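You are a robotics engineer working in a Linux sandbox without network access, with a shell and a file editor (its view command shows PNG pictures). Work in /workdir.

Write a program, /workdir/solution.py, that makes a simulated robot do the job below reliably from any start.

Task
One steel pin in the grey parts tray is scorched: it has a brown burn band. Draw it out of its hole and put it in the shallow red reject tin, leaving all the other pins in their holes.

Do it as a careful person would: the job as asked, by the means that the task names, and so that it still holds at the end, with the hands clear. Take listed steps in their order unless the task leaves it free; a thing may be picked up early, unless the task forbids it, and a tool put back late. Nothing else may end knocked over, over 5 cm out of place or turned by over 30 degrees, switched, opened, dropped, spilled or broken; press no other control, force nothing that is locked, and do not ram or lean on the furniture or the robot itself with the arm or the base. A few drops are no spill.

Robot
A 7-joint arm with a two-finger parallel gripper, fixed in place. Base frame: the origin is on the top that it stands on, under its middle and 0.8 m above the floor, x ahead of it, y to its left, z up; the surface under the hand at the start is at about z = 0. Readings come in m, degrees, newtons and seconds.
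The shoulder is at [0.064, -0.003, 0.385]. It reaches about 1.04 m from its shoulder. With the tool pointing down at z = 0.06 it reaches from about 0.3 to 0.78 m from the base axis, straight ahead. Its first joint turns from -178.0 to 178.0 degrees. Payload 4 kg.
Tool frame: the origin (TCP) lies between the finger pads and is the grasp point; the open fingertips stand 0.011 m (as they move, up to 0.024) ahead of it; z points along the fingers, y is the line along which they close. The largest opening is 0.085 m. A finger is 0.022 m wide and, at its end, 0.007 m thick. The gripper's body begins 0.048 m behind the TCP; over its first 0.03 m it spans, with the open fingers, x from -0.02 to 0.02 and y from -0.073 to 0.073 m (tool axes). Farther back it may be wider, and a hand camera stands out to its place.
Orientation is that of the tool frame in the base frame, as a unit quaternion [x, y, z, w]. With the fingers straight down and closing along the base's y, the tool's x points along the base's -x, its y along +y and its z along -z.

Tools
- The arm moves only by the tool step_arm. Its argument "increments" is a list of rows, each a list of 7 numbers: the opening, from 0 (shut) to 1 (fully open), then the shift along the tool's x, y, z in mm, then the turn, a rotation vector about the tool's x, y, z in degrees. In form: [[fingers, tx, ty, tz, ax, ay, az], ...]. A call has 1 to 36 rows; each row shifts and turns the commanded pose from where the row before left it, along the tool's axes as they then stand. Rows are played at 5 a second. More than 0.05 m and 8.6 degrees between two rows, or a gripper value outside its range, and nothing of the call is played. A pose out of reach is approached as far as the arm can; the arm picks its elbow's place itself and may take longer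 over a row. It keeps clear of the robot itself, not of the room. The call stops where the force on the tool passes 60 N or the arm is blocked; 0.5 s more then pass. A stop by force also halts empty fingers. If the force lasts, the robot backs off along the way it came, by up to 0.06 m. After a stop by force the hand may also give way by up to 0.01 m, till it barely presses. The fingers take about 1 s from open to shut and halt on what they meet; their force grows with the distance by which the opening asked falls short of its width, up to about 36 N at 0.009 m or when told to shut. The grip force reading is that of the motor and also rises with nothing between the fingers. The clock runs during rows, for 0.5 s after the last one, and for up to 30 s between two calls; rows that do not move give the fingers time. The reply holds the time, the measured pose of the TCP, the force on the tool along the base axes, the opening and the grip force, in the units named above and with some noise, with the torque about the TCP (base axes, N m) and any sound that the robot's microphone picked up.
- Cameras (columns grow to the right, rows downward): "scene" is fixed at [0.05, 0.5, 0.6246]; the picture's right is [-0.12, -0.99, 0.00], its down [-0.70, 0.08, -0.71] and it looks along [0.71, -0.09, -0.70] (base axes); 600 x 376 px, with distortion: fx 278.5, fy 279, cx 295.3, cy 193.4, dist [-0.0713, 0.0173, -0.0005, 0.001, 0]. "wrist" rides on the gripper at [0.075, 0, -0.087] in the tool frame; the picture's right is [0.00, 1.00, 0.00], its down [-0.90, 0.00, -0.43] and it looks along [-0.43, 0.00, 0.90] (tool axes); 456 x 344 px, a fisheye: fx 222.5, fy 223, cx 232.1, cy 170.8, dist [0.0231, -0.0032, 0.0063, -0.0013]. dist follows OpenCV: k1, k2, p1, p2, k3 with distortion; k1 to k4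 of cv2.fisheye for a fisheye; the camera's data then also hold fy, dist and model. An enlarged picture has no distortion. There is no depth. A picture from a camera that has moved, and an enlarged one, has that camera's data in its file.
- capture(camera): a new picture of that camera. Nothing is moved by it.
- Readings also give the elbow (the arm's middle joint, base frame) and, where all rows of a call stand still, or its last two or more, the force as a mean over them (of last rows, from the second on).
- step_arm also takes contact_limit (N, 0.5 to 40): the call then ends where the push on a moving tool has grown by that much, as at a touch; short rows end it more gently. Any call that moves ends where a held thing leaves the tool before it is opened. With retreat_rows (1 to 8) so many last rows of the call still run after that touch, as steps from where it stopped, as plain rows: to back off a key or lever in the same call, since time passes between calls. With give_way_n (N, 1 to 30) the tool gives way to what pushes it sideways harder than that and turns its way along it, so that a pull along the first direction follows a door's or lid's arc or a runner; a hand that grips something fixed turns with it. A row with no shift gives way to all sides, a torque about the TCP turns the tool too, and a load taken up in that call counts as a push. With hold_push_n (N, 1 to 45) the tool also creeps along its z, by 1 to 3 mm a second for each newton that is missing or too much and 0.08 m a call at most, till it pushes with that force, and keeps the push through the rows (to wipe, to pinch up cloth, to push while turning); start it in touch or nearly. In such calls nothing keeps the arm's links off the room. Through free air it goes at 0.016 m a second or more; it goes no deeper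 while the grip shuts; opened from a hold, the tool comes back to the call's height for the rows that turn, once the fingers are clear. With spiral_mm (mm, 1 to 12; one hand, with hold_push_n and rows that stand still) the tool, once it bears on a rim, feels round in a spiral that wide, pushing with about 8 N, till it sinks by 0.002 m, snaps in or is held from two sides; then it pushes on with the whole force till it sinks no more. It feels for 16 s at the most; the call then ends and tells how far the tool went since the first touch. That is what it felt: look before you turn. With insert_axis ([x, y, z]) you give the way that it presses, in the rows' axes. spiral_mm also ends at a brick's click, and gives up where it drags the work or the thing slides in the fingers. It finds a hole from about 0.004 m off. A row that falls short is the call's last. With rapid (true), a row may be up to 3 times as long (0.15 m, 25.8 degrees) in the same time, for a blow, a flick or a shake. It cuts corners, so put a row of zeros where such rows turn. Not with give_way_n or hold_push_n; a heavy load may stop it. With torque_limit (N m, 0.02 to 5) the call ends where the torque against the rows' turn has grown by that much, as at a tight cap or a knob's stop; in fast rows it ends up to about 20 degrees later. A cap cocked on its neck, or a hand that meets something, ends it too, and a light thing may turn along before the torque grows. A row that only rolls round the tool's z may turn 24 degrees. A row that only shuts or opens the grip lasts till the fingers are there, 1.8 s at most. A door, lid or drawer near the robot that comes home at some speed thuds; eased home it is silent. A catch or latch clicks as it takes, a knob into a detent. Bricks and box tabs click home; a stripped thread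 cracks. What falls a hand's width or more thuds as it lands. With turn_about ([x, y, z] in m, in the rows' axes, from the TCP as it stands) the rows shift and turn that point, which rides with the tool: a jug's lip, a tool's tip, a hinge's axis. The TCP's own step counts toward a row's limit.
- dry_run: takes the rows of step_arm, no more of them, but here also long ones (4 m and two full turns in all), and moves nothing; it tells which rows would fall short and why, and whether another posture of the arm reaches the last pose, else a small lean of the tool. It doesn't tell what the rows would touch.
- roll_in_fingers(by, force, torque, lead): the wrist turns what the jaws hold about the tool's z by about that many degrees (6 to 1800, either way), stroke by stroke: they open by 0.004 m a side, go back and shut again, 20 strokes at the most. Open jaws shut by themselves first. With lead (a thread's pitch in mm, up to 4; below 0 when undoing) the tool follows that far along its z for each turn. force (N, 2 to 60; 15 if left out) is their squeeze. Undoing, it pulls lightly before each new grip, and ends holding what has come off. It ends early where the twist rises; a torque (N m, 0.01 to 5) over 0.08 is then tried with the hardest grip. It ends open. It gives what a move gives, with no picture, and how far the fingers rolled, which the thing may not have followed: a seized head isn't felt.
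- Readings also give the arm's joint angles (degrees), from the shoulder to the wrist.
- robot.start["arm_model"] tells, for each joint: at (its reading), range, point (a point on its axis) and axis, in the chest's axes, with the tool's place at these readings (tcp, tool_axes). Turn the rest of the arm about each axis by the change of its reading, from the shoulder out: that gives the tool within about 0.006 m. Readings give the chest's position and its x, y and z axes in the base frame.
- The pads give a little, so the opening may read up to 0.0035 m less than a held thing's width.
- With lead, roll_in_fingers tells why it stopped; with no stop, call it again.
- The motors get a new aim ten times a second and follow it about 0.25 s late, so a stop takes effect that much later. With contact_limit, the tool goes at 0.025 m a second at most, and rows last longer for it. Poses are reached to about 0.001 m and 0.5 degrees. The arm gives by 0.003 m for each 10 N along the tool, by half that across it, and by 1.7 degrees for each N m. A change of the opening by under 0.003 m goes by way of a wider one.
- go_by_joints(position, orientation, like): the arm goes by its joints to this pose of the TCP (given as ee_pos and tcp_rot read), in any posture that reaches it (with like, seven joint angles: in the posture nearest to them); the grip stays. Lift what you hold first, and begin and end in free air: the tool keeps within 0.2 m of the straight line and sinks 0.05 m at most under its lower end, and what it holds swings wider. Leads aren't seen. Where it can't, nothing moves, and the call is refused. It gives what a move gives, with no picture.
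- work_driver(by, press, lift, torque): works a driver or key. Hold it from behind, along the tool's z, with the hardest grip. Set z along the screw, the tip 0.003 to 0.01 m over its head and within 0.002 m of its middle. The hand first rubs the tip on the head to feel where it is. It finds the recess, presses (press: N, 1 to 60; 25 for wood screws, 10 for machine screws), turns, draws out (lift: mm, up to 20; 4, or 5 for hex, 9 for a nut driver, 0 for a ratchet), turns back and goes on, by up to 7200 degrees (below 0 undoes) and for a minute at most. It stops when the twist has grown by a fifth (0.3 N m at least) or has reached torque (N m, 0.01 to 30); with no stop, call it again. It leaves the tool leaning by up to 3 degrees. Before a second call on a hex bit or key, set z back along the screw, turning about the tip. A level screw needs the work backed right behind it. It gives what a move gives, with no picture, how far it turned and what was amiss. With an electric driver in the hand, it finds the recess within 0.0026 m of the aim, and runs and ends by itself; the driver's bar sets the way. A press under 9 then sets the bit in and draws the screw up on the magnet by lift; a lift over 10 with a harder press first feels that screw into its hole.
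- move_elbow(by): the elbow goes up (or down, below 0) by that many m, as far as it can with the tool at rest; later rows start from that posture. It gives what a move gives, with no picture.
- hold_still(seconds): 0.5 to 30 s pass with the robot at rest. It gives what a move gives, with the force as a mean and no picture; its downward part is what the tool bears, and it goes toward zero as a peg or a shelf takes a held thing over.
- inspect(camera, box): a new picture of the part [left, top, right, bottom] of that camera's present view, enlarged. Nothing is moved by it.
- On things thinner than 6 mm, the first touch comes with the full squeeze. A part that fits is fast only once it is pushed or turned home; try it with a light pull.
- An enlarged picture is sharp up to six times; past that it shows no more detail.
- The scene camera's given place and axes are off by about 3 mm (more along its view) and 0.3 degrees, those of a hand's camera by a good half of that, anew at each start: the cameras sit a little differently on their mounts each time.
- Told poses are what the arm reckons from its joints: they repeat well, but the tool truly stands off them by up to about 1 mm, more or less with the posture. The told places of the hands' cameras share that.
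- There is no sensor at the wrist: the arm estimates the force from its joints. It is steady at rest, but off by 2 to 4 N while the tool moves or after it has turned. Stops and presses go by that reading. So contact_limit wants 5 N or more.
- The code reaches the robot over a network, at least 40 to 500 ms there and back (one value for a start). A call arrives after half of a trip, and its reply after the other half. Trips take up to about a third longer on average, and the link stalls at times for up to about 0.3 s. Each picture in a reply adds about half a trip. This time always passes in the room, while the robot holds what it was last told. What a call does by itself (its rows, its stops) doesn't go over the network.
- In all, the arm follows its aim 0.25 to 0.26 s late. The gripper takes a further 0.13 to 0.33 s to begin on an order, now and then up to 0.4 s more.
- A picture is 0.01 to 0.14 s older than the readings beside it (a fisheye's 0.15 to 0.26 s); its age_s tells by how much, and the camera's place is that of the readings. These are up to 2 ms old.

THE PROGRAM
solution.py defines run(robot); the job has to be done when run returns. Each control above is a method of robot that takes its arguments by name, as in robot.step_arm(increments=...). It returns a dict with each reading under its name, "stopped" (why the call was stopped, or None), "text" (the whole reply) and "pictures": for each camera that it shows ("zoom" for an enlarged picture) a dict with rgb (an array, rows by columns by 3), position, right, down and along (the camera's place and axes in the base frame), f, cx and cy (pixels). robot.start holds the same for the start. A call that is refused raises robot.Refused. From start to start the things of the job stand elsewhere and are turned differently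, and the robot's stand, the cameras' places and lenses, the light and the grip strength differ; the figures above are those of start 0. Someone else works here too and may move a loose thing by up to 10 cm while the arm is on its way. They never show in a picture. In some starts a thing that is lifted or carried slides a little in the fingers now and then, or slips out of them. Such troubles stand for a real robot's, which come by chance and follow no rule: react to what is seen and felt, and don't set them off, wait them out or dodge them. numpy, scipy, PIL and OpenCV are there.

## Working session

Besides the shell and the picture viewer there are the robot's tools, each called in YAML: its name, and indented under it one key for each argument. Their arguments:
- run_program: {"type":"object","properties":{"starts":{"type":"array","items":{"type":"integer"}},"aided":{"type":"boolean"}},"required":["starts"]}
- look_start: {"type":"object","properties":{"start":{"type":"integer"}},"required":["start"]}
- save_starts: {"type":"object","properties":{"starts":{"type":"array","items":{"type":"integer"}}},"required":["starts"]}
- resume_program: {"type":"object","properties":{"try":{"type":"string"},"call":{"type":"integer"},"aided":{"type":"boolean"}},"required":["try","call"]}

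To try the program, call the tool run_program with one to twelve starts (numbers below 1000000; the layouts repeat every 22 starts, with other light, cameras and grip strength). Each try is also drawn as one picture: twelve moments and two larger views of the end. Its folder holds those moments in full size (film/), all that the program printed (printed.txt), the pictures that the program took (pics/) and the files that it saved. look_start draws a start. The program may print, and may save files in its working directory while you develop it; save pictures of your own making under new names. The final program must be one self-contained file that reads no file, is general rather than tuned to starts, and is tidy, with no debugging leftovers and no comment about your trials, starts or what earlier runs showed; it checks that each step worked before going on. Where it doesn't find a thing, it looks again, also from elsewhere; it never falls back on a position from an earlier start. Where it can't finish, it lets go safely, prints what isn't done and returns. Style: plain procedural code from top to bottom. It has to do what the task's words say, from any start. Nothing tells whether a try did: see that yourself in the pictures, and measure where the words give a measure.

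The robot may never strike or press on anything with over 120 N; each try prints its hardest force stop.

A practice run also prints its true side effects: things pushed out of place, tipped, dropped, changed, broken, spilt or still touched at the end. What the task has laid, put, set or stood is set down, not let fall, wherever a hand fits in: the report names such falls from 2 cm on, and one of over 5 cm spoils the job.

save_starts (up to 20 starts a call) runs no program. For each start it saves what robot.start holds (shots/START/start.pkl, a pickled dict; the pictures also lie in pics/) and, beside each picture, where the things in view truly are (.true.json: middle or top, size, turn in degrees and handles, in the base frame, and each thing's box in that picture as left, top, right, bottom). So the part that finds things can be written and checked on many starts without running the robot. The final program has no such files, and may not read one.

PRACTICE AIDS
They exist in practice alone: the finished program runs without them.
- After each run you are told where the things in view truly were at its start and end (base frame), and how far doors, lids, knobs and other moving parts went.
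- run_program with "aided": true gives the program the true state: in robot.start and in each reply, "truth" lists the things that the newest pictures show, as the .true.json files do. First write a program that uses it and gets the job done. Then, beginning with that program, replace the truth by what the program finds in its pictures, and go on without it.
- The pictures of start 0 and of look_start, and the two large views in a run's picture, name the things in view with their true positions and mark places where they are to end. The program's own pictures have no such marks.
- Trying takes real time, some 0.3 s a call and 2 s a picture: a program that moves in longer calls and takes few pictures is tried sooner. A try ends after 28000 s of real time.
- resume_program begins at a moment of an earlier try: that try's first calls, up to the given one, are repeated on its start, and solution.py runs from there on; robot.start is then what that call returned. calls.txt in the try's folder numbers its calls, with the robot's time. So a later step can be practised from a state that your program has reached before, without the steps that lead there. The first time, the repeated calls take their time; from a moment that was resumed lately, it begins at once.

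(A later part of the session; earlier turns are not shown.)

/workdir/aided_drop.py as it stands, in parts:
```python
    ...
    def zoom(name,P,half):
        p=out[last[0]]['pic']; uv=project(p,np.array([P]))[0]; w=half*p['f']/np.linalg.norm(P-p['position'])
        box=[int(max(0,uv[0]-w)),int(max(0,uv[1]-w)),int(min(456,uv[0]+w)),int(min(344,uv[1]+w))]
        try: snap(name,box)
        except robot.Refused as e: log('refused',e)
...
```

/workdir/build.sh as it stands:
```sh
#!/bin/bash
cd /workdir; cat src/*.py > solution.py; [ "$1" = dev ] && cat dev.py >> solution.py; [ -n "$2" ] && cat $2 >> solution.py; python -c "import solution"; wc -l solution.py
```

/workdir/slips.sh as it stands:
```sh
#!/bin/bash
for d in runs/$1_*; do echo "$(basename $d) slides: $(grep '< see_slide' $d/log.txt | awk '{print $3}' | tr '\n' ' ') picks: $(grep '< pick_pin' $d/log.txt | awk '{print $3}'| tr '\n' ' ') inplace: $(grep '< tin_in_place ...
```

```bash
cd /workdir && cat dev.py && cat lg.sh && ./build.sh dev
```

```text
# ---- development hooks
import pickle as _pk, time as _tm
_OUT={}
def _log(*a): print(*a,file=open('log.txt','a'))
def _fmt(v):
        if 'rgb' in v: return '<pic>'
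        if 'robot' in v: return ''
        return '{'+' '.join(f'{k}={_fmt(x)}' for k,x in v.items())+'}'
    if isinstance(v,np.ndarray):
        if v.shape==(3,3): return f'R(h{heading_of(v):.0f} lean{-np.degrees(np.arcsin(v[2,0])):.0f} bank{np.degrees(np.arcsin(v[2,1])):.0f})'
        return str(np.round(v,4).tolist()) if v.size<7 else f'<{v.shape}>'
    if isinstance(v,(list,tuple)): return '('+', '.join(_fmt(x) for x in v)+')'
    if isinstance(v,(float,np.floating)): return f'{v:.4f}'
    return str(v)
def _wrap(name,args=False):
    f=globals()[name]
    def g(*a,**k):
        if args: _log('>',name,_fmt(a))
        r=f(*a,**k)
        if r is not None or name=='plan_grip': _log('<',name,_fmt(r) if name!='see_pins' else _fmt(r[0])+str([round(x['score'],2) for x in r[1:]]))
        return r
    globals()[name]=g
for _n in 'see_tray see_tin see_pins triangulate_pin see_camera_offset plan_grip plan_release tin_in_place lies_in_tin stands_in_hole see_slide'.split():
    if _n in globals(): _wrap(_n)
for _n in 'find_pin measure_tin measure_tray pick_pin lay_pin withdraw'.split():
    if _n in globals(): _wrap(_n,True)
class _Proxy:
    def __init__(s,r): s.r=r; s.start=r.start; s.Refused=r.Refused; s.last=r.start; s.n=0
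    def __getattr__(s,name):
        def call(**k):
            r=getattr(s.r,name)(**k); s.n+=1
            if name in('capture','inspect'):
                key=f'{s.n:02d}'; T=r.get('truth',[])
                _OUT[key]=dict(pic=list(r['pictures'].values())[0],truth=T,r={k:v for k,v in s.last.items() if k!='pictures'})
                _log(f'  #{s.n}',name,k,[(t['name'][:3],t['centre'],t['yaw'],t['tilt']) for t in T if t['name'] in('scorched pin','reject tin')])
            else:
                s.last=r; known=('clock','ee_pos','tcp_rot','ft_force','wrist_torque','opening','gripper_force','joint','elbow','chest','stopped','mean')
                _log(f'  #{s.n} t={r["clock"]} rows={len(k.get("increments",[]))} lim={k.get("contact_limit")}',r['ee_pos'],_fmt(Rotation.from_quat(r['tcp_rot']).as_matrix()),'j',np.round(r['joint angles']).astype(int).tolist(),'F',r['ft_force'],'op',r['opening'],r['gripper_force'],'STOP '+r['stopped'] if r['stopped'] else '',[l for l in r['text'].split('\n') if not l.startswith(known)] or '')
            return r
        return call
_run=run
def run(robot):
    for c,p in robot.start['pictures'].items(): _OUT[c]=dict(pic=p,truth=robot.start.get('truth',[]),r={k:v for k,v in robot.start.items() if k!='pictures'})
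    t=_tm.process_time()
    try: _run(_Proxy(robot))
    finally: _pk.dump(_OUT,open('out.pkl','wb')); _log('cpu',_tm.process_time()-t)
#!/bin/bash
# compact log: lg.sh run [from-pattern]
sed -n "/${2:-pick_pin}/,\$p" runs/$1/log.txt | sed -E "s/ j \[[^]]*\]//; s/lim=None //; s/\{'camera': //; s/, 'box[^}]*\}//; s/ \[\]$//; s/, /,/g; s/STOP stopped/STOP/; s/ bank-?0//; s/([^0-9])0\.([0-9])/\1.\2/g" | cut -c1-170
1002 solution.py
```

run_program:
  starts: [2010,2002,2005,2011]
  aided: true

```text
start 2010: the program ran to its end; ended at 86 s after 42 calls; force stops 0; side effects: none; picture: runs/034_start2010/film.png
truly, at the start (base frame, m): scorched pin middle [0.451, 0.614, 0.056], turned 57.0 degrees; reject tin middle [0.146, 0.693, 0.018], turned 147.0 degrees; pin rack middle [0.18, 0.315, 0.013], turned 0.0 degrees; steel pin middle [0.471, 0.614, 0.056], turned 94.0 degrees; steel pin middle [0.45, 0.646, 0.056], turned 47.0 degrees; steel pin middle [0.491, 0.615, 0.056], turned 131.0 degrees; steel pin middle [0.471, 0.646, 0.056], turned 84.0 degrees; steel pin middle [0.512, 0.615, 0.056], turned 168.0 degrees; steel pin middle [0.491, 0.647, 0.056], turned 121.0 degrees; steel pin middle [0.45, 0.678, 0.056], turned 37.0 degrees; steel pin middle [0.532, 0.615, 0.056], turned -155.0 degrees; steel pin middle [0.47, 0.678, 0.056], turned 74.0 degrees; steel pin middle [0.511, 0.647, 0.056], turned 158.0 degrees; parts tray middle [0.568, 0.553, 0.02], turned 1.0 degrees; steel pin middle [0.49, 0.678, 0.056], turned 111.0 degrees; steel pin middle [0.552, 0.616, 0.056], turned -118.0 degrees
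truly, at the end (base frame, m): scorched pin middle [0.144, 0.699, 0.02], turned 66.0 degrees; reject tin middle [0.146, 0.693, 0.018], turned 147.0 degrees; broken pin stub middle [0.173, 0.664, 0.01], turned 161.0 degrees; broken pin stub middle [0.165, 0.691, 0.01], turned 127.0 degrees; broken pin stub middle [0.126, 0.698, 0.01], turned 153.0 degrees; broken pin stub middle [0.12, 0.723, 0.01], turned 138.0 degrees; steel pin middle [0.45, 0.646, 0.056], turned 47.0 degrees; steel pin middle [0.45, 0.678, 0.056], turned 37.0 degrees; steel pin middle [0.471, 0.614, 0.056], turned 94.0 degrees; steel pin middle [0.47, 0.678, 0.056], turned 74.0 degrees; pin rack middle [0.18, 0.315, 0.013], turned 0.0 degrees; steel pin middle [0.49, 0.678, 0.056], turned 111.0 degrees; steel pin middle [0.511, 0.647, 0.056], turned 158.0 degrees; steel pin middle [0.511, 0.679, 0.056], turned 148.0 degrees; steel pin middle [0.532, 0.615, 0.056], turned -155.0 degrees; steel pin middle [0.531, 0.647, 0.056], turned -165.0 degrees
Done: the scorched pin lies in the reject tin.

start 2002: the program ran to its end; ended at 88 s after 45 calls; force stops 0; side effects: none; picture: runs/034_start2002/film.png
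truly, at the start (base frame, m): scorched pin middle [0.501, 0.614, 0.056], turned 57.0 degrees; reject tin middle [0.314, 0.505, 0.018], turned 26.0 degrees; pin rack middle [0.23, 0.315, 0.013], turned 0.0 degrees
truly, at the end (base frame, m): scorched pin middle [0.316, 0.5, 0.01], turned 47.0 degrees; reject tin middle [0.314, 0.505, 0.018], turned 26.0 degrees; broken pin stub middle [0.324, 0.518, 0.01], turned 34.0 degrees; broken pin stub middle [0.353, 0.512, 0.01], turned 17.0 degrees; broken pin stub middle [0.301, 0.49, 0.01], turned 7.0 degrees; broken pin stub middle [0.275, 0.497, 0.01], turned 40.0 degrees; steel pin middle [0.5, 0.646, 0.056], turned 47.0 degrees; steel pin middle [0.521, 0.614, 0.056], turned 94.0 degrees; steel pin middle [0.5, 0.678, 0.056], turned 37.0 degrees; steel pin middle [0.521, 0.646, 0.056], turned 84.0 degrees; steel pin middle [0.541, 0.615, 0.056], turned 131.0 degrees; steel pin middle [0.52, 0.678, 0.056], turned 74.0 degrees; steel pin middle [0.541, 0.647, 0.056], turned 121.0 degrees; steel pin middle [0.562, 0.615, 0.056], turned 168.0 degrees; steel pin middle [0.54, 0.678, 0.056], turned 111.0 degrees; steel pin middle [0.561, 0.647, 0.056], turned 158.0 degrees
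Done: the scorched pin lies in the reject tin.

start 2005: the program ran to its end; ended at 183 s after 92 calls; force stops 0; side effects: none; picture: runs/034_start2005/film.png
truly, at the start (base frame, m): scorched pin middle [0.614, -0.551, 0.056], turned -33.0 degrees; reject tin middle [0.58, -0.296, 0.018], turned 88.0 degrees; broken pin stub middle [0.574, -0.282, 0.01], turned 94.0 degrees; broken pin stub middle [0.592, -0.259, 0.01], turned 79.0 degrees; broken pin stub middle [0.569, -0.334, 0.01], turned 102.0 degrees; broken pin stub middle [0.587, -0.315, 0.01], turned 68.0 degrees; pin rack middle [0.315, -0.28, 0.013], turned -90.0 degrees
truly, at the end (base frame, m): scorched pin middle [0.585, -0.292, 0.01], turned -60.0 degrees; reject tin middle [0.58, -0.296, 0.018], turned 88.0 degrees; broken pin stub middle [0.569, -0.334, 0.01], turned 102.0 degrees; broken pin stub middle [0.587, -0.315, 0.01], turned 68.0 degrees; broken pin stub middle [0.573, -0.274, 0.01], turned 95.0 degrees; broken pin stub middle [0.592, -0.259, 0.01], turned 79.0 degrees; pin rack middle [0.315, -0.28, 0.013], turned -90.0 degrees; steel pin middle [0.646, -0.551, 0.056], turned -41.0 degrees; steel pin middle [0.614, -0.571, 0.056], turned 4.0 degrees; steel pin middle [0.678, -0.55, 0.056], turned -53.0 degrees; steel pin middle [0.646, -0.571, 0.056], turned -6.0 degrees; steel pin middle [0.615, -0.592, 0.056], turned 41.0 degrees; steel pin middle [0.678, -0.57, 0.056], turned -16.0 degrees; steel pin middle [0.646, -0.591, 0.056], turned 31.0 degrees; steel pin middle [0.615, -0.612, 0.056], turned 78.0 degrees; steel pin middle [0.678, -0.59, 0.056], turned 21.0 degrees
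Done: the scorched pin lies in the reject tin.

start 2011: the program ran to its end; ended at 160 s after 83 calls; force stops 0; side effects: none; picture: runs/034_start2011/film.png
truly, at the start (base frame, m): scorched pin middle [0.451, 0.614, 0.056], turned 57.0 degrees; reject tin middle [0.146, 0.662, 0.018], turned 72.0 degrees; pin rack middle [0.18, 0.315, 0.013], turned 0.0 degrees
truly, at the end (base frame, m): scorched pin middle [0.151, 0.663, 0.01], turned 101.0 degrees; reject tin middle [0.146, 0.662, 0.018], turned 72.0 degrees; broken pin stub middle [0.124, 0.629, 0.01], turned 86.0 degrees; broken pin stub middle [0.148, 0.642, 0.01], turned 52.0 degrees; broken pin stub middle [0.144, 0.678, 0.01], turned 79.0 degrees; broken pin stub middle [0.168, 0.694, 0.01], turned 63.0 degrees; pin rack middle [0.18, 0.315, 0.013], turned 0.0 degrees; steel pin middle [0.45, 0.646, 0.056], turned 47.0 degrees; steel pin middle [0.45, 0.678, 0.056], turned 37.0 degrees; steel pin middle [0.471, 0.614, 0.056], turned 94.0 degrees; steel pin middle [0.471, 0.646, 0.056], turned 84.0 degrees; steel pin middle [0.47, 0.678, 0.056], turned 74.0 degrees; steel pin middle [0.491, 0.615, 0.056], turned 131.0 degrees; steel pin middle [0.491, 0.647, 0.056], turned 121.0 degrees; steel pin middle [0.49, 0.678, 0.056], turned 111.0 degrees; steel pin middle [0.512, 0.615, 0.056], turned 168.0 degrees
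Done: the scorched pin lies in the reject tin.
```

```bash
cd /workdir && ./build.sh && md5sum solution.py && ./slips.sh 034; for s in 2010 2002 2005 2011; do echo == $s; ./lg.sh 034_start$s | awk '/^> pick_pin/{p=1} p{print} /^< pick_pin/{p=0}' | cut -c1-150; done
```

```text
953 solution.py
a64bbb36a6e3c1203da77edbd7a42849  solution.py
034_start2002 slides: -0.0140 0.0000  picks: True  inplace: True True  tri: 67 74  tray: 58 53 63  press: 0 reach: 0 
034_start2005 slides: -0.0030  picks: False False True  inplace: True  tri: 62 63 64 70  tray: 38 50 52 54 54  press: 0 reach: 0 
034_start2010 slides: -0.0020  picks: True  inplace: True  tri: 70 63  tray: 63 56 59  press: 0 reach: 0 
034_start2011 slides: 0.0000  picks: True False True  inplace: True  tri: 68 49 66 61  tray: 24 43 59 60  press: 0 reach: 0 
== 2010
> pick_pin (,{band=[.4512,.6144,.0592] axis=[-.0485,.0051,.9988] score=.7067 sight=[.7473,.0867,-.6588]})
< stands_in_hole True
< plan_grip ([.4405,.6144,.068],R(h0 lean35),.0120)
  #15 t=40.1 rows=3 [.4208,.642,.1518] R(h0 lean35) F [-1.0,-.5,-.3] op .0203 .1  
  #16 t=41.4 rows=3 [.4164,.6143,.1387] R(h1 lean35) F [-2.5,1.3,.4] op .0203 .1  
  #17 t=44.0 rows=10 lim=8 [.4185,.6133,.0994] R(h0 lean35) F [-.6,.3,-.9] op .0203 .1  
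  #18 inspect 'wrist' [('sco',[.451,.614,.056],57.0,0),('rej',[.146,.693,.018],147.0,0)]
< see_pins {band=[.4646,.6141,.0512] axis=[.1712,-.0016,.9852] score=.7212 spot=[.451,.6145,.0585]}[]
  #19 t=45.3 rows=1 lim=8 [.4162,.6147,.1009] R(h0 lean35) F [1.1,1.0,.0] op .0203 .1  
  #20 t=48.2 rows=11 lim=8 [.4394,.6136,.0679] R(h1 lean35) F [-1.2,-2.1,2.1] op .0203 .0  
  #21 t=49.9 rows=3 [.4392,.6139,.0683] R(h1 lean35) F [-.2,-3.1,-.2] op .0115 27.3  
  #22 t=52.4 rows=9 lim=15 [.4385,.6138,.1035] R(h1 lean35) F [.5,1.7,.3] op .0115 26.7  
  #23 t=54.6 rows=8 [.3284,.6121,.1039] R(h1 lean35) F [1.1,2.2,-1.0] op .0115 26.7  
< pick_pin True
== 2002
> pick_pin (,{band=[.4971,.6136,.0598] axis=[-.0337,-.0083,.9994] score=.6743 sight=[.6227,.0839,-.7779]})
< stands_in_hole True
< plan_grip ([.4866,.6135,.068],R(h1 lean35),.0120)
  #15 t=40.1 rows=3 [.4803,.6409,.1536] R(h1 lean26) F [-1.1,.7,.7] op .0212 .0  
  #16 t=41.4 rows=3 [.4641,.6131,.138] R(h1 lean35) F [-1.1,1.7,-.1] op .0212 .1  
  #17 t=44.0 rows=10 lim=8 [.4631,.6131,.1005] R(h1 lean35) F [.6,-1.4,1.1] op .0212 .0  
  #18 inspect 'wrist' [('sco',[.501,.614,.056],57.0,0),('rej',[.314,.505,.018],26.0,0)]
< see_pins {band=[.5074,.6139,.0546] axis=[.1647,.0021,.9863] score=.7475 spot=[.5001,.6137,.0585]}[.0]
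  #19 t=45.2 rows=1 lim=8 [.4641,.6133,.101] R(h1 lean35) F [-.3,.5,-.5] op .0212 .1  
  #20 t=48.0 rows=11 lim=8 [.4877,.6137,.0673] R(h1 lean35) F [-.8,.8,-.8] op .0212 .2  
  #21 t=49.5 rows=3 [.4875,.6136,.067] R(h2 lean35) F [.0,.5,-1.0] op .0116 25.2  
  #22 t=51.9 rows=9 lim=15 [.487,.6144,.103] R(h2 lean35) F [.2,-1.3,-1.1] op .0116 24.8  
  #23 t=52.7 rows=1 [.4871,.6136,.1062] R(h1 lean35) F [.1,-.8,-1.0] op .0116 25.3  
  #24 t=54.9 rows=8 [.3769,.6119,.1027] R(h1 lean35) F [.0,.4,1.2] op .0116 24.6  
< pick_pin True
== 2005
> pick_pin (,{band=[.6155,-.5488,.0589] axis=[.0029,.034,.9994] score=.6239 sight=[.0774,-.7412,-.6668]})
< stands_in_hole True
< plan_grip ([.6155,-.5377,.068],R(h-90 lean35),.0120)
  #16 t=44.3 rows=3 [.6426,-.5193,.1515] R(h-90 lean35) F [-3.6,.8,1.7] op .0204 .1  
  #17 t=45.5 rows=3 [.6149,-.5153,.1386] R(h-90 lean35) F [-3.1,1.2,.6] op .0204 .0  
  #18 t=48.1 rows=10 lim=8 [.6161,-.5146,.1] R(h-90 lean35) F [-.3,-.3,.7] op .0204 .0  
  #19 inspect 'wrist' [('sco',[.614,-.551,.056],-33.0,0),('rej',[.58,-.296,.018],88.0,0)]
< see_pins {band=[.615,-.5593,.0535] axis=[-.0091,-.1416,.9899] score=.6922 spot=[.6155,-.5503,.0585]}[]
  #20 t=49.2 rows=1 lim=8 [.6152,-.5152,.1002] R(h-90 lean35) F [.2,-.6,-1.3] op .0204 .0  
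  #21 t=51.7 rows=10 lim=8 [.6151,-.5365,.0679] R(h-90 lean35) F [.0,1.6,3.0] op .0204 .0  
  #22 t=53.5 rows=3 [.6151,-.5367,.0695] R(h-90 lean35) F [-1.8,1.2,2.7] op .0115 28.2  
  #23 t=55.9 rows=9 lim=15 [.6153,-.5366,.1043] R(h-90 lean35) F [.5,-.8,-2.4] op .0048 25.7  
  #24 t=57.2 rows=9 lim=6 [.6153,-.5371,.0988] R(h-90 lean35) F [-.2,-.9,2.5] op .0048 25.4 STOP in row 4: the force on the tool changed by as much as
  #25 t=58.8 rows=3 [.6153,-.5371,.0988] R(h-90 lean35) F [.1,.0,1.9] op .0209 .0  
  #26 t=60.3 rows=5 [.6152,-.5137,.132] R(h-90 lean35) F [.8,-2.1,.8] op .0209 .0  
< pick_pin False
> pick_pin (,{band=[.6164,-.5486,.0591] axis=[-.0208,.0246,.9995] score=.6384 sight=[.1736,-.7566,-.6304]})
< stands_in_hole True
< plan_grip ([.6165,-.5378,.068],R(h-90 lean35),.0120)
  #41 t=90.9 rows=3 [.5393,-.5289,.1433] R(h-90 lean35) F [.7,.4,1.6] op .0211 .2  
  #42 t=93.1 rows=4 [.6173,-.5161,.1385] R(h-90 lean35) F [-.2,1.1,.3] op .0211 .1  
  #43 t=96.4 rows=10 lim=8 [.6161,-.5127,.1004] R(h-89 lean35) F [-.3,-2.2,1.5] op .0211 .1  
  #44 inspect 'wrist' [('sco',[.615,-.551,.056],-31.0,0),('rej',[.58,-.296,.018],88.0,0)]
< see_pins {band=[.6164,-.5618,.0517] axis=[-.0193,-.167,.9858] score=.6866 spot=[.6166,-.5504,.0585]}[]
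  #45 t=97.6 rows=1 lim=8 [.6158,-.5142,.1009] R(h-89 lean35) F [-.5,.5,-1.0] op .0211 .0  
  #46 t=100.2 rows=10 lim=8 [.6158,-.5375,.0675] R(h-90 lean35) F [.6,1.2,1.0] op .0211 .1  
  #47 t=101.9 rows=3 [.6151,-.5379,.0687] R(h-90 lean35) F [-2.0,2.1,3.3] op .0115 27.9  
  #48 t=104.3 rows=9 lim=15 [.6156,-.5369,.1024] R(h-90 lean35) F [-.9,-.1,-4.6] op .0048 24.8  
  #49 t=105.9 rows=9 lim=6 [.6156,-.5368,.0908] R(h-90 lean35) F [-2.1,.2,4.0] op .0048 25.3 STOP in row 5: the force on the tool changed by as much a
  #50 t=107.5 rows=3 [.6158,-.5372,.0911] R(h-90 lean35) F [-.3,-1.0,2.8] op .0209 .0  
  #51 t=109.1 rows=5 [.6164,-.5142,.1233] R(h-90 lean35) F [-.6,-2.0,2.6] op .0209 .2  
< pick_pin False
> pick_pin (,{band=[.6161,-.5484,.0599] axis=[-.0181,.0522,.9985] score=.6468 sight=[.1685,-.7611,-.6264]})
< stands_in_hole True
< plan_grip ([.6164,-.5385,.068],R(h-90 lean35),.0120)
  #66 t=138.7 rows=3 [.5405,-.5279,.1419] R(h-89 lean35) F [.1,-.7,2.0] op .0216 .0  
  #67 t=140.0 rows=4 [.6164,-.515,.1383] R(h-90 lean35) F [-1.8,.8,3.1] op .0216 .0  
  #68 t=142.6 rows=10 lim=8 [.6168,-.5163,.1009] R(h-90 lean35) F [1.7,.0,.8] op .0216 .0  
  #69 inspect 'wrist' [('sco',[.615,-.551,.056],-30.0,0),('rej',[.58,-.296,.018],88.0,0)]
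< see_pins {band=[.6155,-.563,.0514] axis=[-.02,-.1541,.9879] score=.6768 spot=[.6165,-.5501,.0585]}[]
  #70 t=143.7 rows=1 lim=8 [.6152,-.5139,.1009] R(h-89 lean35) F [.8,-.5,-.6] op .0216 .1  
  #71 t=146.5 rows=11 lim=8 [.615,-.5387,.0678] R(h-90 lean35) F [-2.1,-.1,.1] op .0216 .0  
  #72 t=148.1 rows=3 [.6148,-.5388,.0679] R(h-90 lean35) F [-2.5,-.4,.4] op .012 28.1  
  #73 t=150.4 rows=9 lim=15 [.616,-.5382,.1029] R(h-90 lean35) F [.5,-.7,-3.0] op .012 27.6  
  #74 t=151.2 rows=1 [.6156,-.5382,.106] R(h-90 lean35) F [-.8,-1.4,-2.3] op .012 28.3  
  #75 t=153.4 rows=8 [.6141,-.4281,.103] R(h-90 lean35) F [-.6,-.3,.6] op .012 27.9  
< pick_pin True
== 2011
> pick_pin (,{band=[.4525,.6144,.0585] axis=[-.0311,.0187,.9993] score=.6895 sight=[.7372,.0992,-.6684]})
< stands_in_hole True
< plan_grip ([.4409,.6142,.068],R(h1 lean35),.0120)
  #15 t=38.9 rows=3 [.424,.6413,.1514] R(h1 lean35) F [1.3,-.1,-.7] op .0209 .1  
  #16 t=40.0 rows=3 [.4181,.6142,.1383] R(h1 lean35) F [4.2,-.3,-1.4] op .0209 .1  
  #17 t=42.5 rows=10 lim=8 [.4177,.6133,.0998] R(h1 lean35) F [-3.4,-1.4,1.9] op .0209 .0  
  #18 inspect 'wrist' [('sco',[.451,.614,.056],57.0,0),('rej',[.146,.662,.018],72.0,0)]
< see_pins {band=[.4589,.6144,.0544] axis=[.176,.0102,.9843] score=.8377 spot=[.4525,.6144,.0585]}[]
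  #19 t=43.6 rows=1 lim=8 [.4167,.614,.1011] R(h1 lean35) F [-.4,-.7,.4] op .0209 .2  
  #20 t=46.3 rows=11 lim=8 [.4409,.6143,.0674] R(h1 lean35) F [.5,.6,-2.5] op .0209 .0  
  #21 t=48.1 rows=3 [.4408,.6141,.0672] R(h1 lean35) F [.6,3.1,-1.4] op .0116 28.8  
  #22 t=50.4 rows=9 lim=15 [.4405,.6142,.1029] R(h1 lean35) F [-.5,-2.1,-1.1] op .0116 29.0  
  #23 t=52.6 rows=8 [.3307,.6119,.1028] R(h1 lean35) F [.6,-.1,-.6] op .0048 25.9  
< pick_pin True
> pick_pin (,{band=[.35,.6502,.0041] axis=[-.0434,.9988,-.0214] score=.4914 sight=[.6579,-.0131,-.753]})
< stands_in_hole False
< plan_grip ([.3488,.6383,.026],R(h-87 lean0),.0120)
  #37 t=76.1 rows=3 [.3268,.7017,.1103] R(h1 lean26) F [.1,-2.9,-.5] op .0209 .1  
  #38 t=79.7 rows=15 [.349,.6379,.1268] R(h-87 lean-0) F [.4,-2.5,3.0] op .0211 .2  
  #39 t=83.4 rows=16 lim=8 [.3488,.6384,.0658] R(h-87 lean0) F [.4,.8,.0] op .0209 .0  
  #40 inspect 'wrist' [('sco',[.35,.742,.006],3.0,90),('rej',[.146,.662,.018],72.0,0)]
< see_pins {band=[.343,.6814,.0451] axis=[.1659,-.0266,.9858] score=.0006 spot=[.3413,.6652,.006]}[.0,.0]
  #41 t=86.1 rows=6 [.3492,.6383,.1061] R(h-87 lean0) F [-.5,.9,-.2] op .0211 .1  
< pick_pin False
> pick_pin (,{band=[.3504,.7448,.0068] axis=[-.0296,.9993,-.0216] score=.6662 sight=[.7081,.2875,-.645]})
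< stands_in_hole False
< plan_grip ([.352,.7277,.0282],R(h-87 lean-18),.0120)
  #56 t=114.2 rows=3 [.3116,.7098,.1116] R(h2 lean35) F [-.5,.0,-3.6] op .0216 .1  
  #57 t=118.3 rows=17 [.3534,.7157,.0993] R(h-86 lean-18) F [-.4,.4,.3] op .0216 .0  
  #58 t=120.6 rows=9 lim=8 [.3517,.7162,.0663] R(h-86 lean-17) F [2.8,3.0,-.7] op .0216 .0  
  #59 inspect 'wrist' [('sco',[.35,.742,.006],3.0,90),('rej',[.146,.662,.018],72.0,0)]
< see_pins {band=[.349,.745,.0058] axis=[-.0535,.9973,.051] score=.7715 spot=[.3483,.7441,.006]}[.05,.01]
  #60 t=122.2 rows=1 lim=8 [.3502,.7149,.066] R(h-87 lean-18) F [-2.9,-2.3,.1] op .0216 .1  
  #61 t=124.8 rows=10 lim=8 [.3497,.7283,.0289] R(h-87 lean-17) F [3.2,-1.1,1.4] op .0216 .2  
  #62 t=126.5 rows=3 [.3497,.7281,.0286] R(h-86 lean-17) F [2.6,.2,-.6] op .012 29.1  
  #63 t=127.3 rows=1 lim=8 [.3497,.7281,.0285] R(h-86 lean-17) F [-.2,-1.4,.0] op .012 29.0  
  #64 t=129.6 rows=9 lim=15 [.3497,.7283,.0639] R(h-86 lean-17) F [-.3,.1,-1.9] op .012 28.5  
< pick_pin True
```

```bash
cd /workdir && ./lg.sh 034_start2011 'lay_pin' | head -24 | cut -c1-220; cat > /tmp/m.py <<'E'
import glob,cv2,numpy as np,os
rows=[]
for r in ['032_start2002','032_start2005','033_start2011','032_start2010']:
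    fs=sorted(f for f in glob.glob(f'runs/{r}/pics/*zoom.png'))[1:]
    print(r,[os.path.basename(f) for f in fs])
    if len(fs)>8: fs=[fs[i] for i in (0,2,3,5,6,9,11,12)]
    ims=[]
    for f in fs:
        im=cv2.resize(cv2.imread(f),(230,230),interpolation=cv2.INTER_AREA)
        cv2.putText(im,r[-4:]+' '+os.path.basename(f)[:3],(3,16),0,.55,(0,255,255),2); ims.append(im)
    ims+= [np.zeros_like(ims[0])]*(8-len(ims)); rows.append(np.hstack(ims))
cv2.imwrite('/tmp/m.png',np.vstack(rows))
E
python /tmp/m.py; for r in 032_start2002 032_start2005 033_start2011; do echo $r; awk '{printf "%s:%s%s ",$1,$2,($4=="step_arm"?"":substr($4,1,1))}' runs/$r/calls.txt; echo; done
```

```text
> lay_pin ()
< plan_release ([.1774,.6595,.0538],R(h-9 lean-26))
  #24 t=54.4 rows=2 [.3306,.612,.1265] R(h1 lean35) F [1.2,-.7,.2] op .0 23.1  
  #25 t=55.3 rows=12 [.3258,.6147,.1276] R(h1 lean34) F [-.2,-.3,1.1] op .0 22.7 STOP in row 2: the held thing left the tool; the commanded pose is now the measured one 
  #26 t=56.4 rows=3 [.3255,.6136,.1259] R(h1 lean34) F [-1.4,-2.2,.1] op .0 23.1  
  #27 t=58.8 rows=3 [.3254,.6136,.1258] R(h1 lean34) F [.0,-.8,-.8] op .0853 .1  
> measure_tin ()
  #28 t=62.5 rows=16 [.2196,.5697,.1265] R(h-49 lean-35) F [-1.7,1.3,4.1] op .0853 .0  
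  #29 capture 'wrist'} [('sco',[.347,.647,.006],5.0,90),('rej',[.146,.662,.018],72.0,0)]
< see_tin {centre=[.1448,.6616,.0] heading=71.8473 misfit=.0008}
> find_pin ()
  #30 t=63.5 rows=1 [.2197,.5697,.1281] R(h-49 lean-35) F [-.2,-.5,1.5] op .0853 .1  
  #31 t=67.0 rows=15 [.2699,.6105,.17] R(h1 lean26) F [-1.1,-1.1,1.7] op .0853 .0  
  #32 capture 'wrist'} [('sco',[.347,.647,.006],5.0,90),('rej',[.146,.662,.018],72.0,0)]
< see_pins {band=[.3687,.6573,-.0181] axis=[-.3331,.8948,.2974] score=.5440 spot=[.3386,.649,.015]}[.1,.08]
  #33 inspect 'wrist' [('sco',[.347,.647,.006],5.0,90),('rej',[.146,.662,.018],72.0,0)]
< see_pins {band=[.3539,.652,-.0015] axis=[-.1602,.9827,.0932] score=.7102 spot=[.3366,.649,.015]}[.0,.0]
  #34 t=71.0 rows=5 [.3274,.7024,.1221] R(h1 lean26) F [-1.2,-1.0,-.7] op .0853 .1  
  #35 t=71.8 rows=1 [.3267,.7024,.1111] R(h1 lean26) F [-1.6,-1.4,1.3] op .0853 .1  
  #36 inspect 'wrist' [('sco',[.347,.647,.006],5.0,90),('rej',[.146,.662,.018],72.0,0)]
< see_pins {band=[.3501,.6509,.0072] axis=[-.0924,.9957,.0053] score=.6307 spot=[.3406,.652,.015]}[.03,.02]
< triangulate_pin {band=[.35,.6502,.0041] axis=[-.0434,.9988,-.0214] score=.4914 sight=[.6579,-.0131,-.753]}
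< find_pin {band=[.35,.6502,.0041] axis=[-.0434,.9988,-.0214] score=.4914 sight=[.6579,-.0131,-.753]}
< lies_in_tin False
032_start2002 ['014_zoom.png', '018_zoom.png', '023_zoom.png', '046_zoom.png', '050_zoom.png', '055_zoom.png', '081_zoom.png', '084_zoom.png']
032_start2005 ['015_zoom.png', '019_zoom.png', '024_zoom.png', '047_zoom.png', '051_zoom.png', '056_zoom.png', '080_zoom.png', '082_zoom.png']
033_start2011 ['014_zoom.png', '018_zoom.png', '023_zoom.png', '043_zoom.png', '047_zoom.png', '054_zoom.png', '078_zoom.png', '081_zoom.png']
032_start2010 ['014_zoom.png', '018_zoom.png', '023_zoom.png', '046_zoom.png', '050_zoom.png', '055_zoom.png', '078_zoom.png', '081_zoom.png', '086_zoom.png', '108_zoom.png', '111_zoom.png', '116_zoom.png', '139_zoom.png', '141_zoom.png']
032_start2002
1:0.1i 2:12.5 3:13.4 4:13.4c 5:21.3 6:22.0 7:22.1c 8:23.0 9:26.8 10:26.8c 11:29.1i 12:31.8 13:32.5 14:32.6i 15:42.2 16:43.3 17:45.9 18:46.0i 19:47.1 20:49.7 21:51.2 22:53.6 23:55.1 24:56.8 25:58.4 26:59.4 27:61.1 28:61.1c 29:66.8 30:70.6 31:71.3 32:71.4c 33:72.3 34:76.1 35:76.2c 36:78.3i 37:81.0 38:81.8 39:81.8i 40:91.5 41:92.9 42:95.4 43:95.5i 44:97.0 45:99.6 46:101.3 47:103.7 48:104.4 49:106.6 50:111.4 51:112.2 52:112.2c 53:115.3 54:116.1 55:117.6 56:119.8 57:122.0 58:122.9 59:125.7 60:125.7c 61:126.6 62:130.4 63:130.5c 64:132.3i 65:135.2 66:135.2i 67:138.6 
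032_start2005
1:0.1i 2:16.1 3:17.1 4:17.9 5:18.0c 6:25.9 7:26.6 8:26.7c 9:27.7 10:32.0 11:32.0c 12:34.2i 13:37.2 14:38.0 15:38.0i 16:47.5 17:48.7 18:51.3 19:51.3i 20:52.6 21:55.3 22:57.1 23:59.5 24:61.2 25:62.8 26:64.5 27:65.5 28:67.2 29:67.3c 30:73.4 31:77.4 32:78.2 33:78.3c 34:79.2 35:83.4 36:83.5c 37:85.8i 38:88.6 39:89.4 40:89.5i 41:99.4 42:100.7 43:103.3 44:103.4i 45:104.6 46:107.1 47:108.9 48:111.3 49:113.5 50:118.9 51:119.0c 52:122.1 53:122.8 54:124.4 55:126.6 56:128.8 57:129.8 58:131.3 59:131.4c 60:132.4 61:136.0 62:136.1c 63:138.1i 64:140.8 65:140.9i 66:144.3 
033_start2011
1:0.1i 2:10.5 3:11.3 4:11.3c 5:18.5 6:19.3 7:19.3c 8:20.2 9:24.0 10:24.1c 11:26.2i 12:28.7 13:29.6 14:29.7i 15:38.7 16:40.0 17:42.6 18:42.6i 19:44.1 20:46.7 21:48.5 22:50.8 23:51.7 24:53.9 25:57.1 26:58.3 27:60.6 28:61.4 29:64.5 30:64.5c 31:65.5 32:68.8 33:68.9c 34:71.0i 35:73.8 36:74.7 37:74.8i 38:79.8 39:80.5 40:86.3 41:88.5 42:88.5i 43:90.3 44:93.0 45:94.8 46:95.5 47:97.9 48:101.5 49:104.4 50:104.5c 51:107.1 52:107.9 53:109.4 54:111.6 55:113.7 56:114.7 57:117.6 58:117.6c 59:124.8 60:124.8c 61:127.0i 62:129.6 63:130.4 64:130.4i 65:133.6 
```

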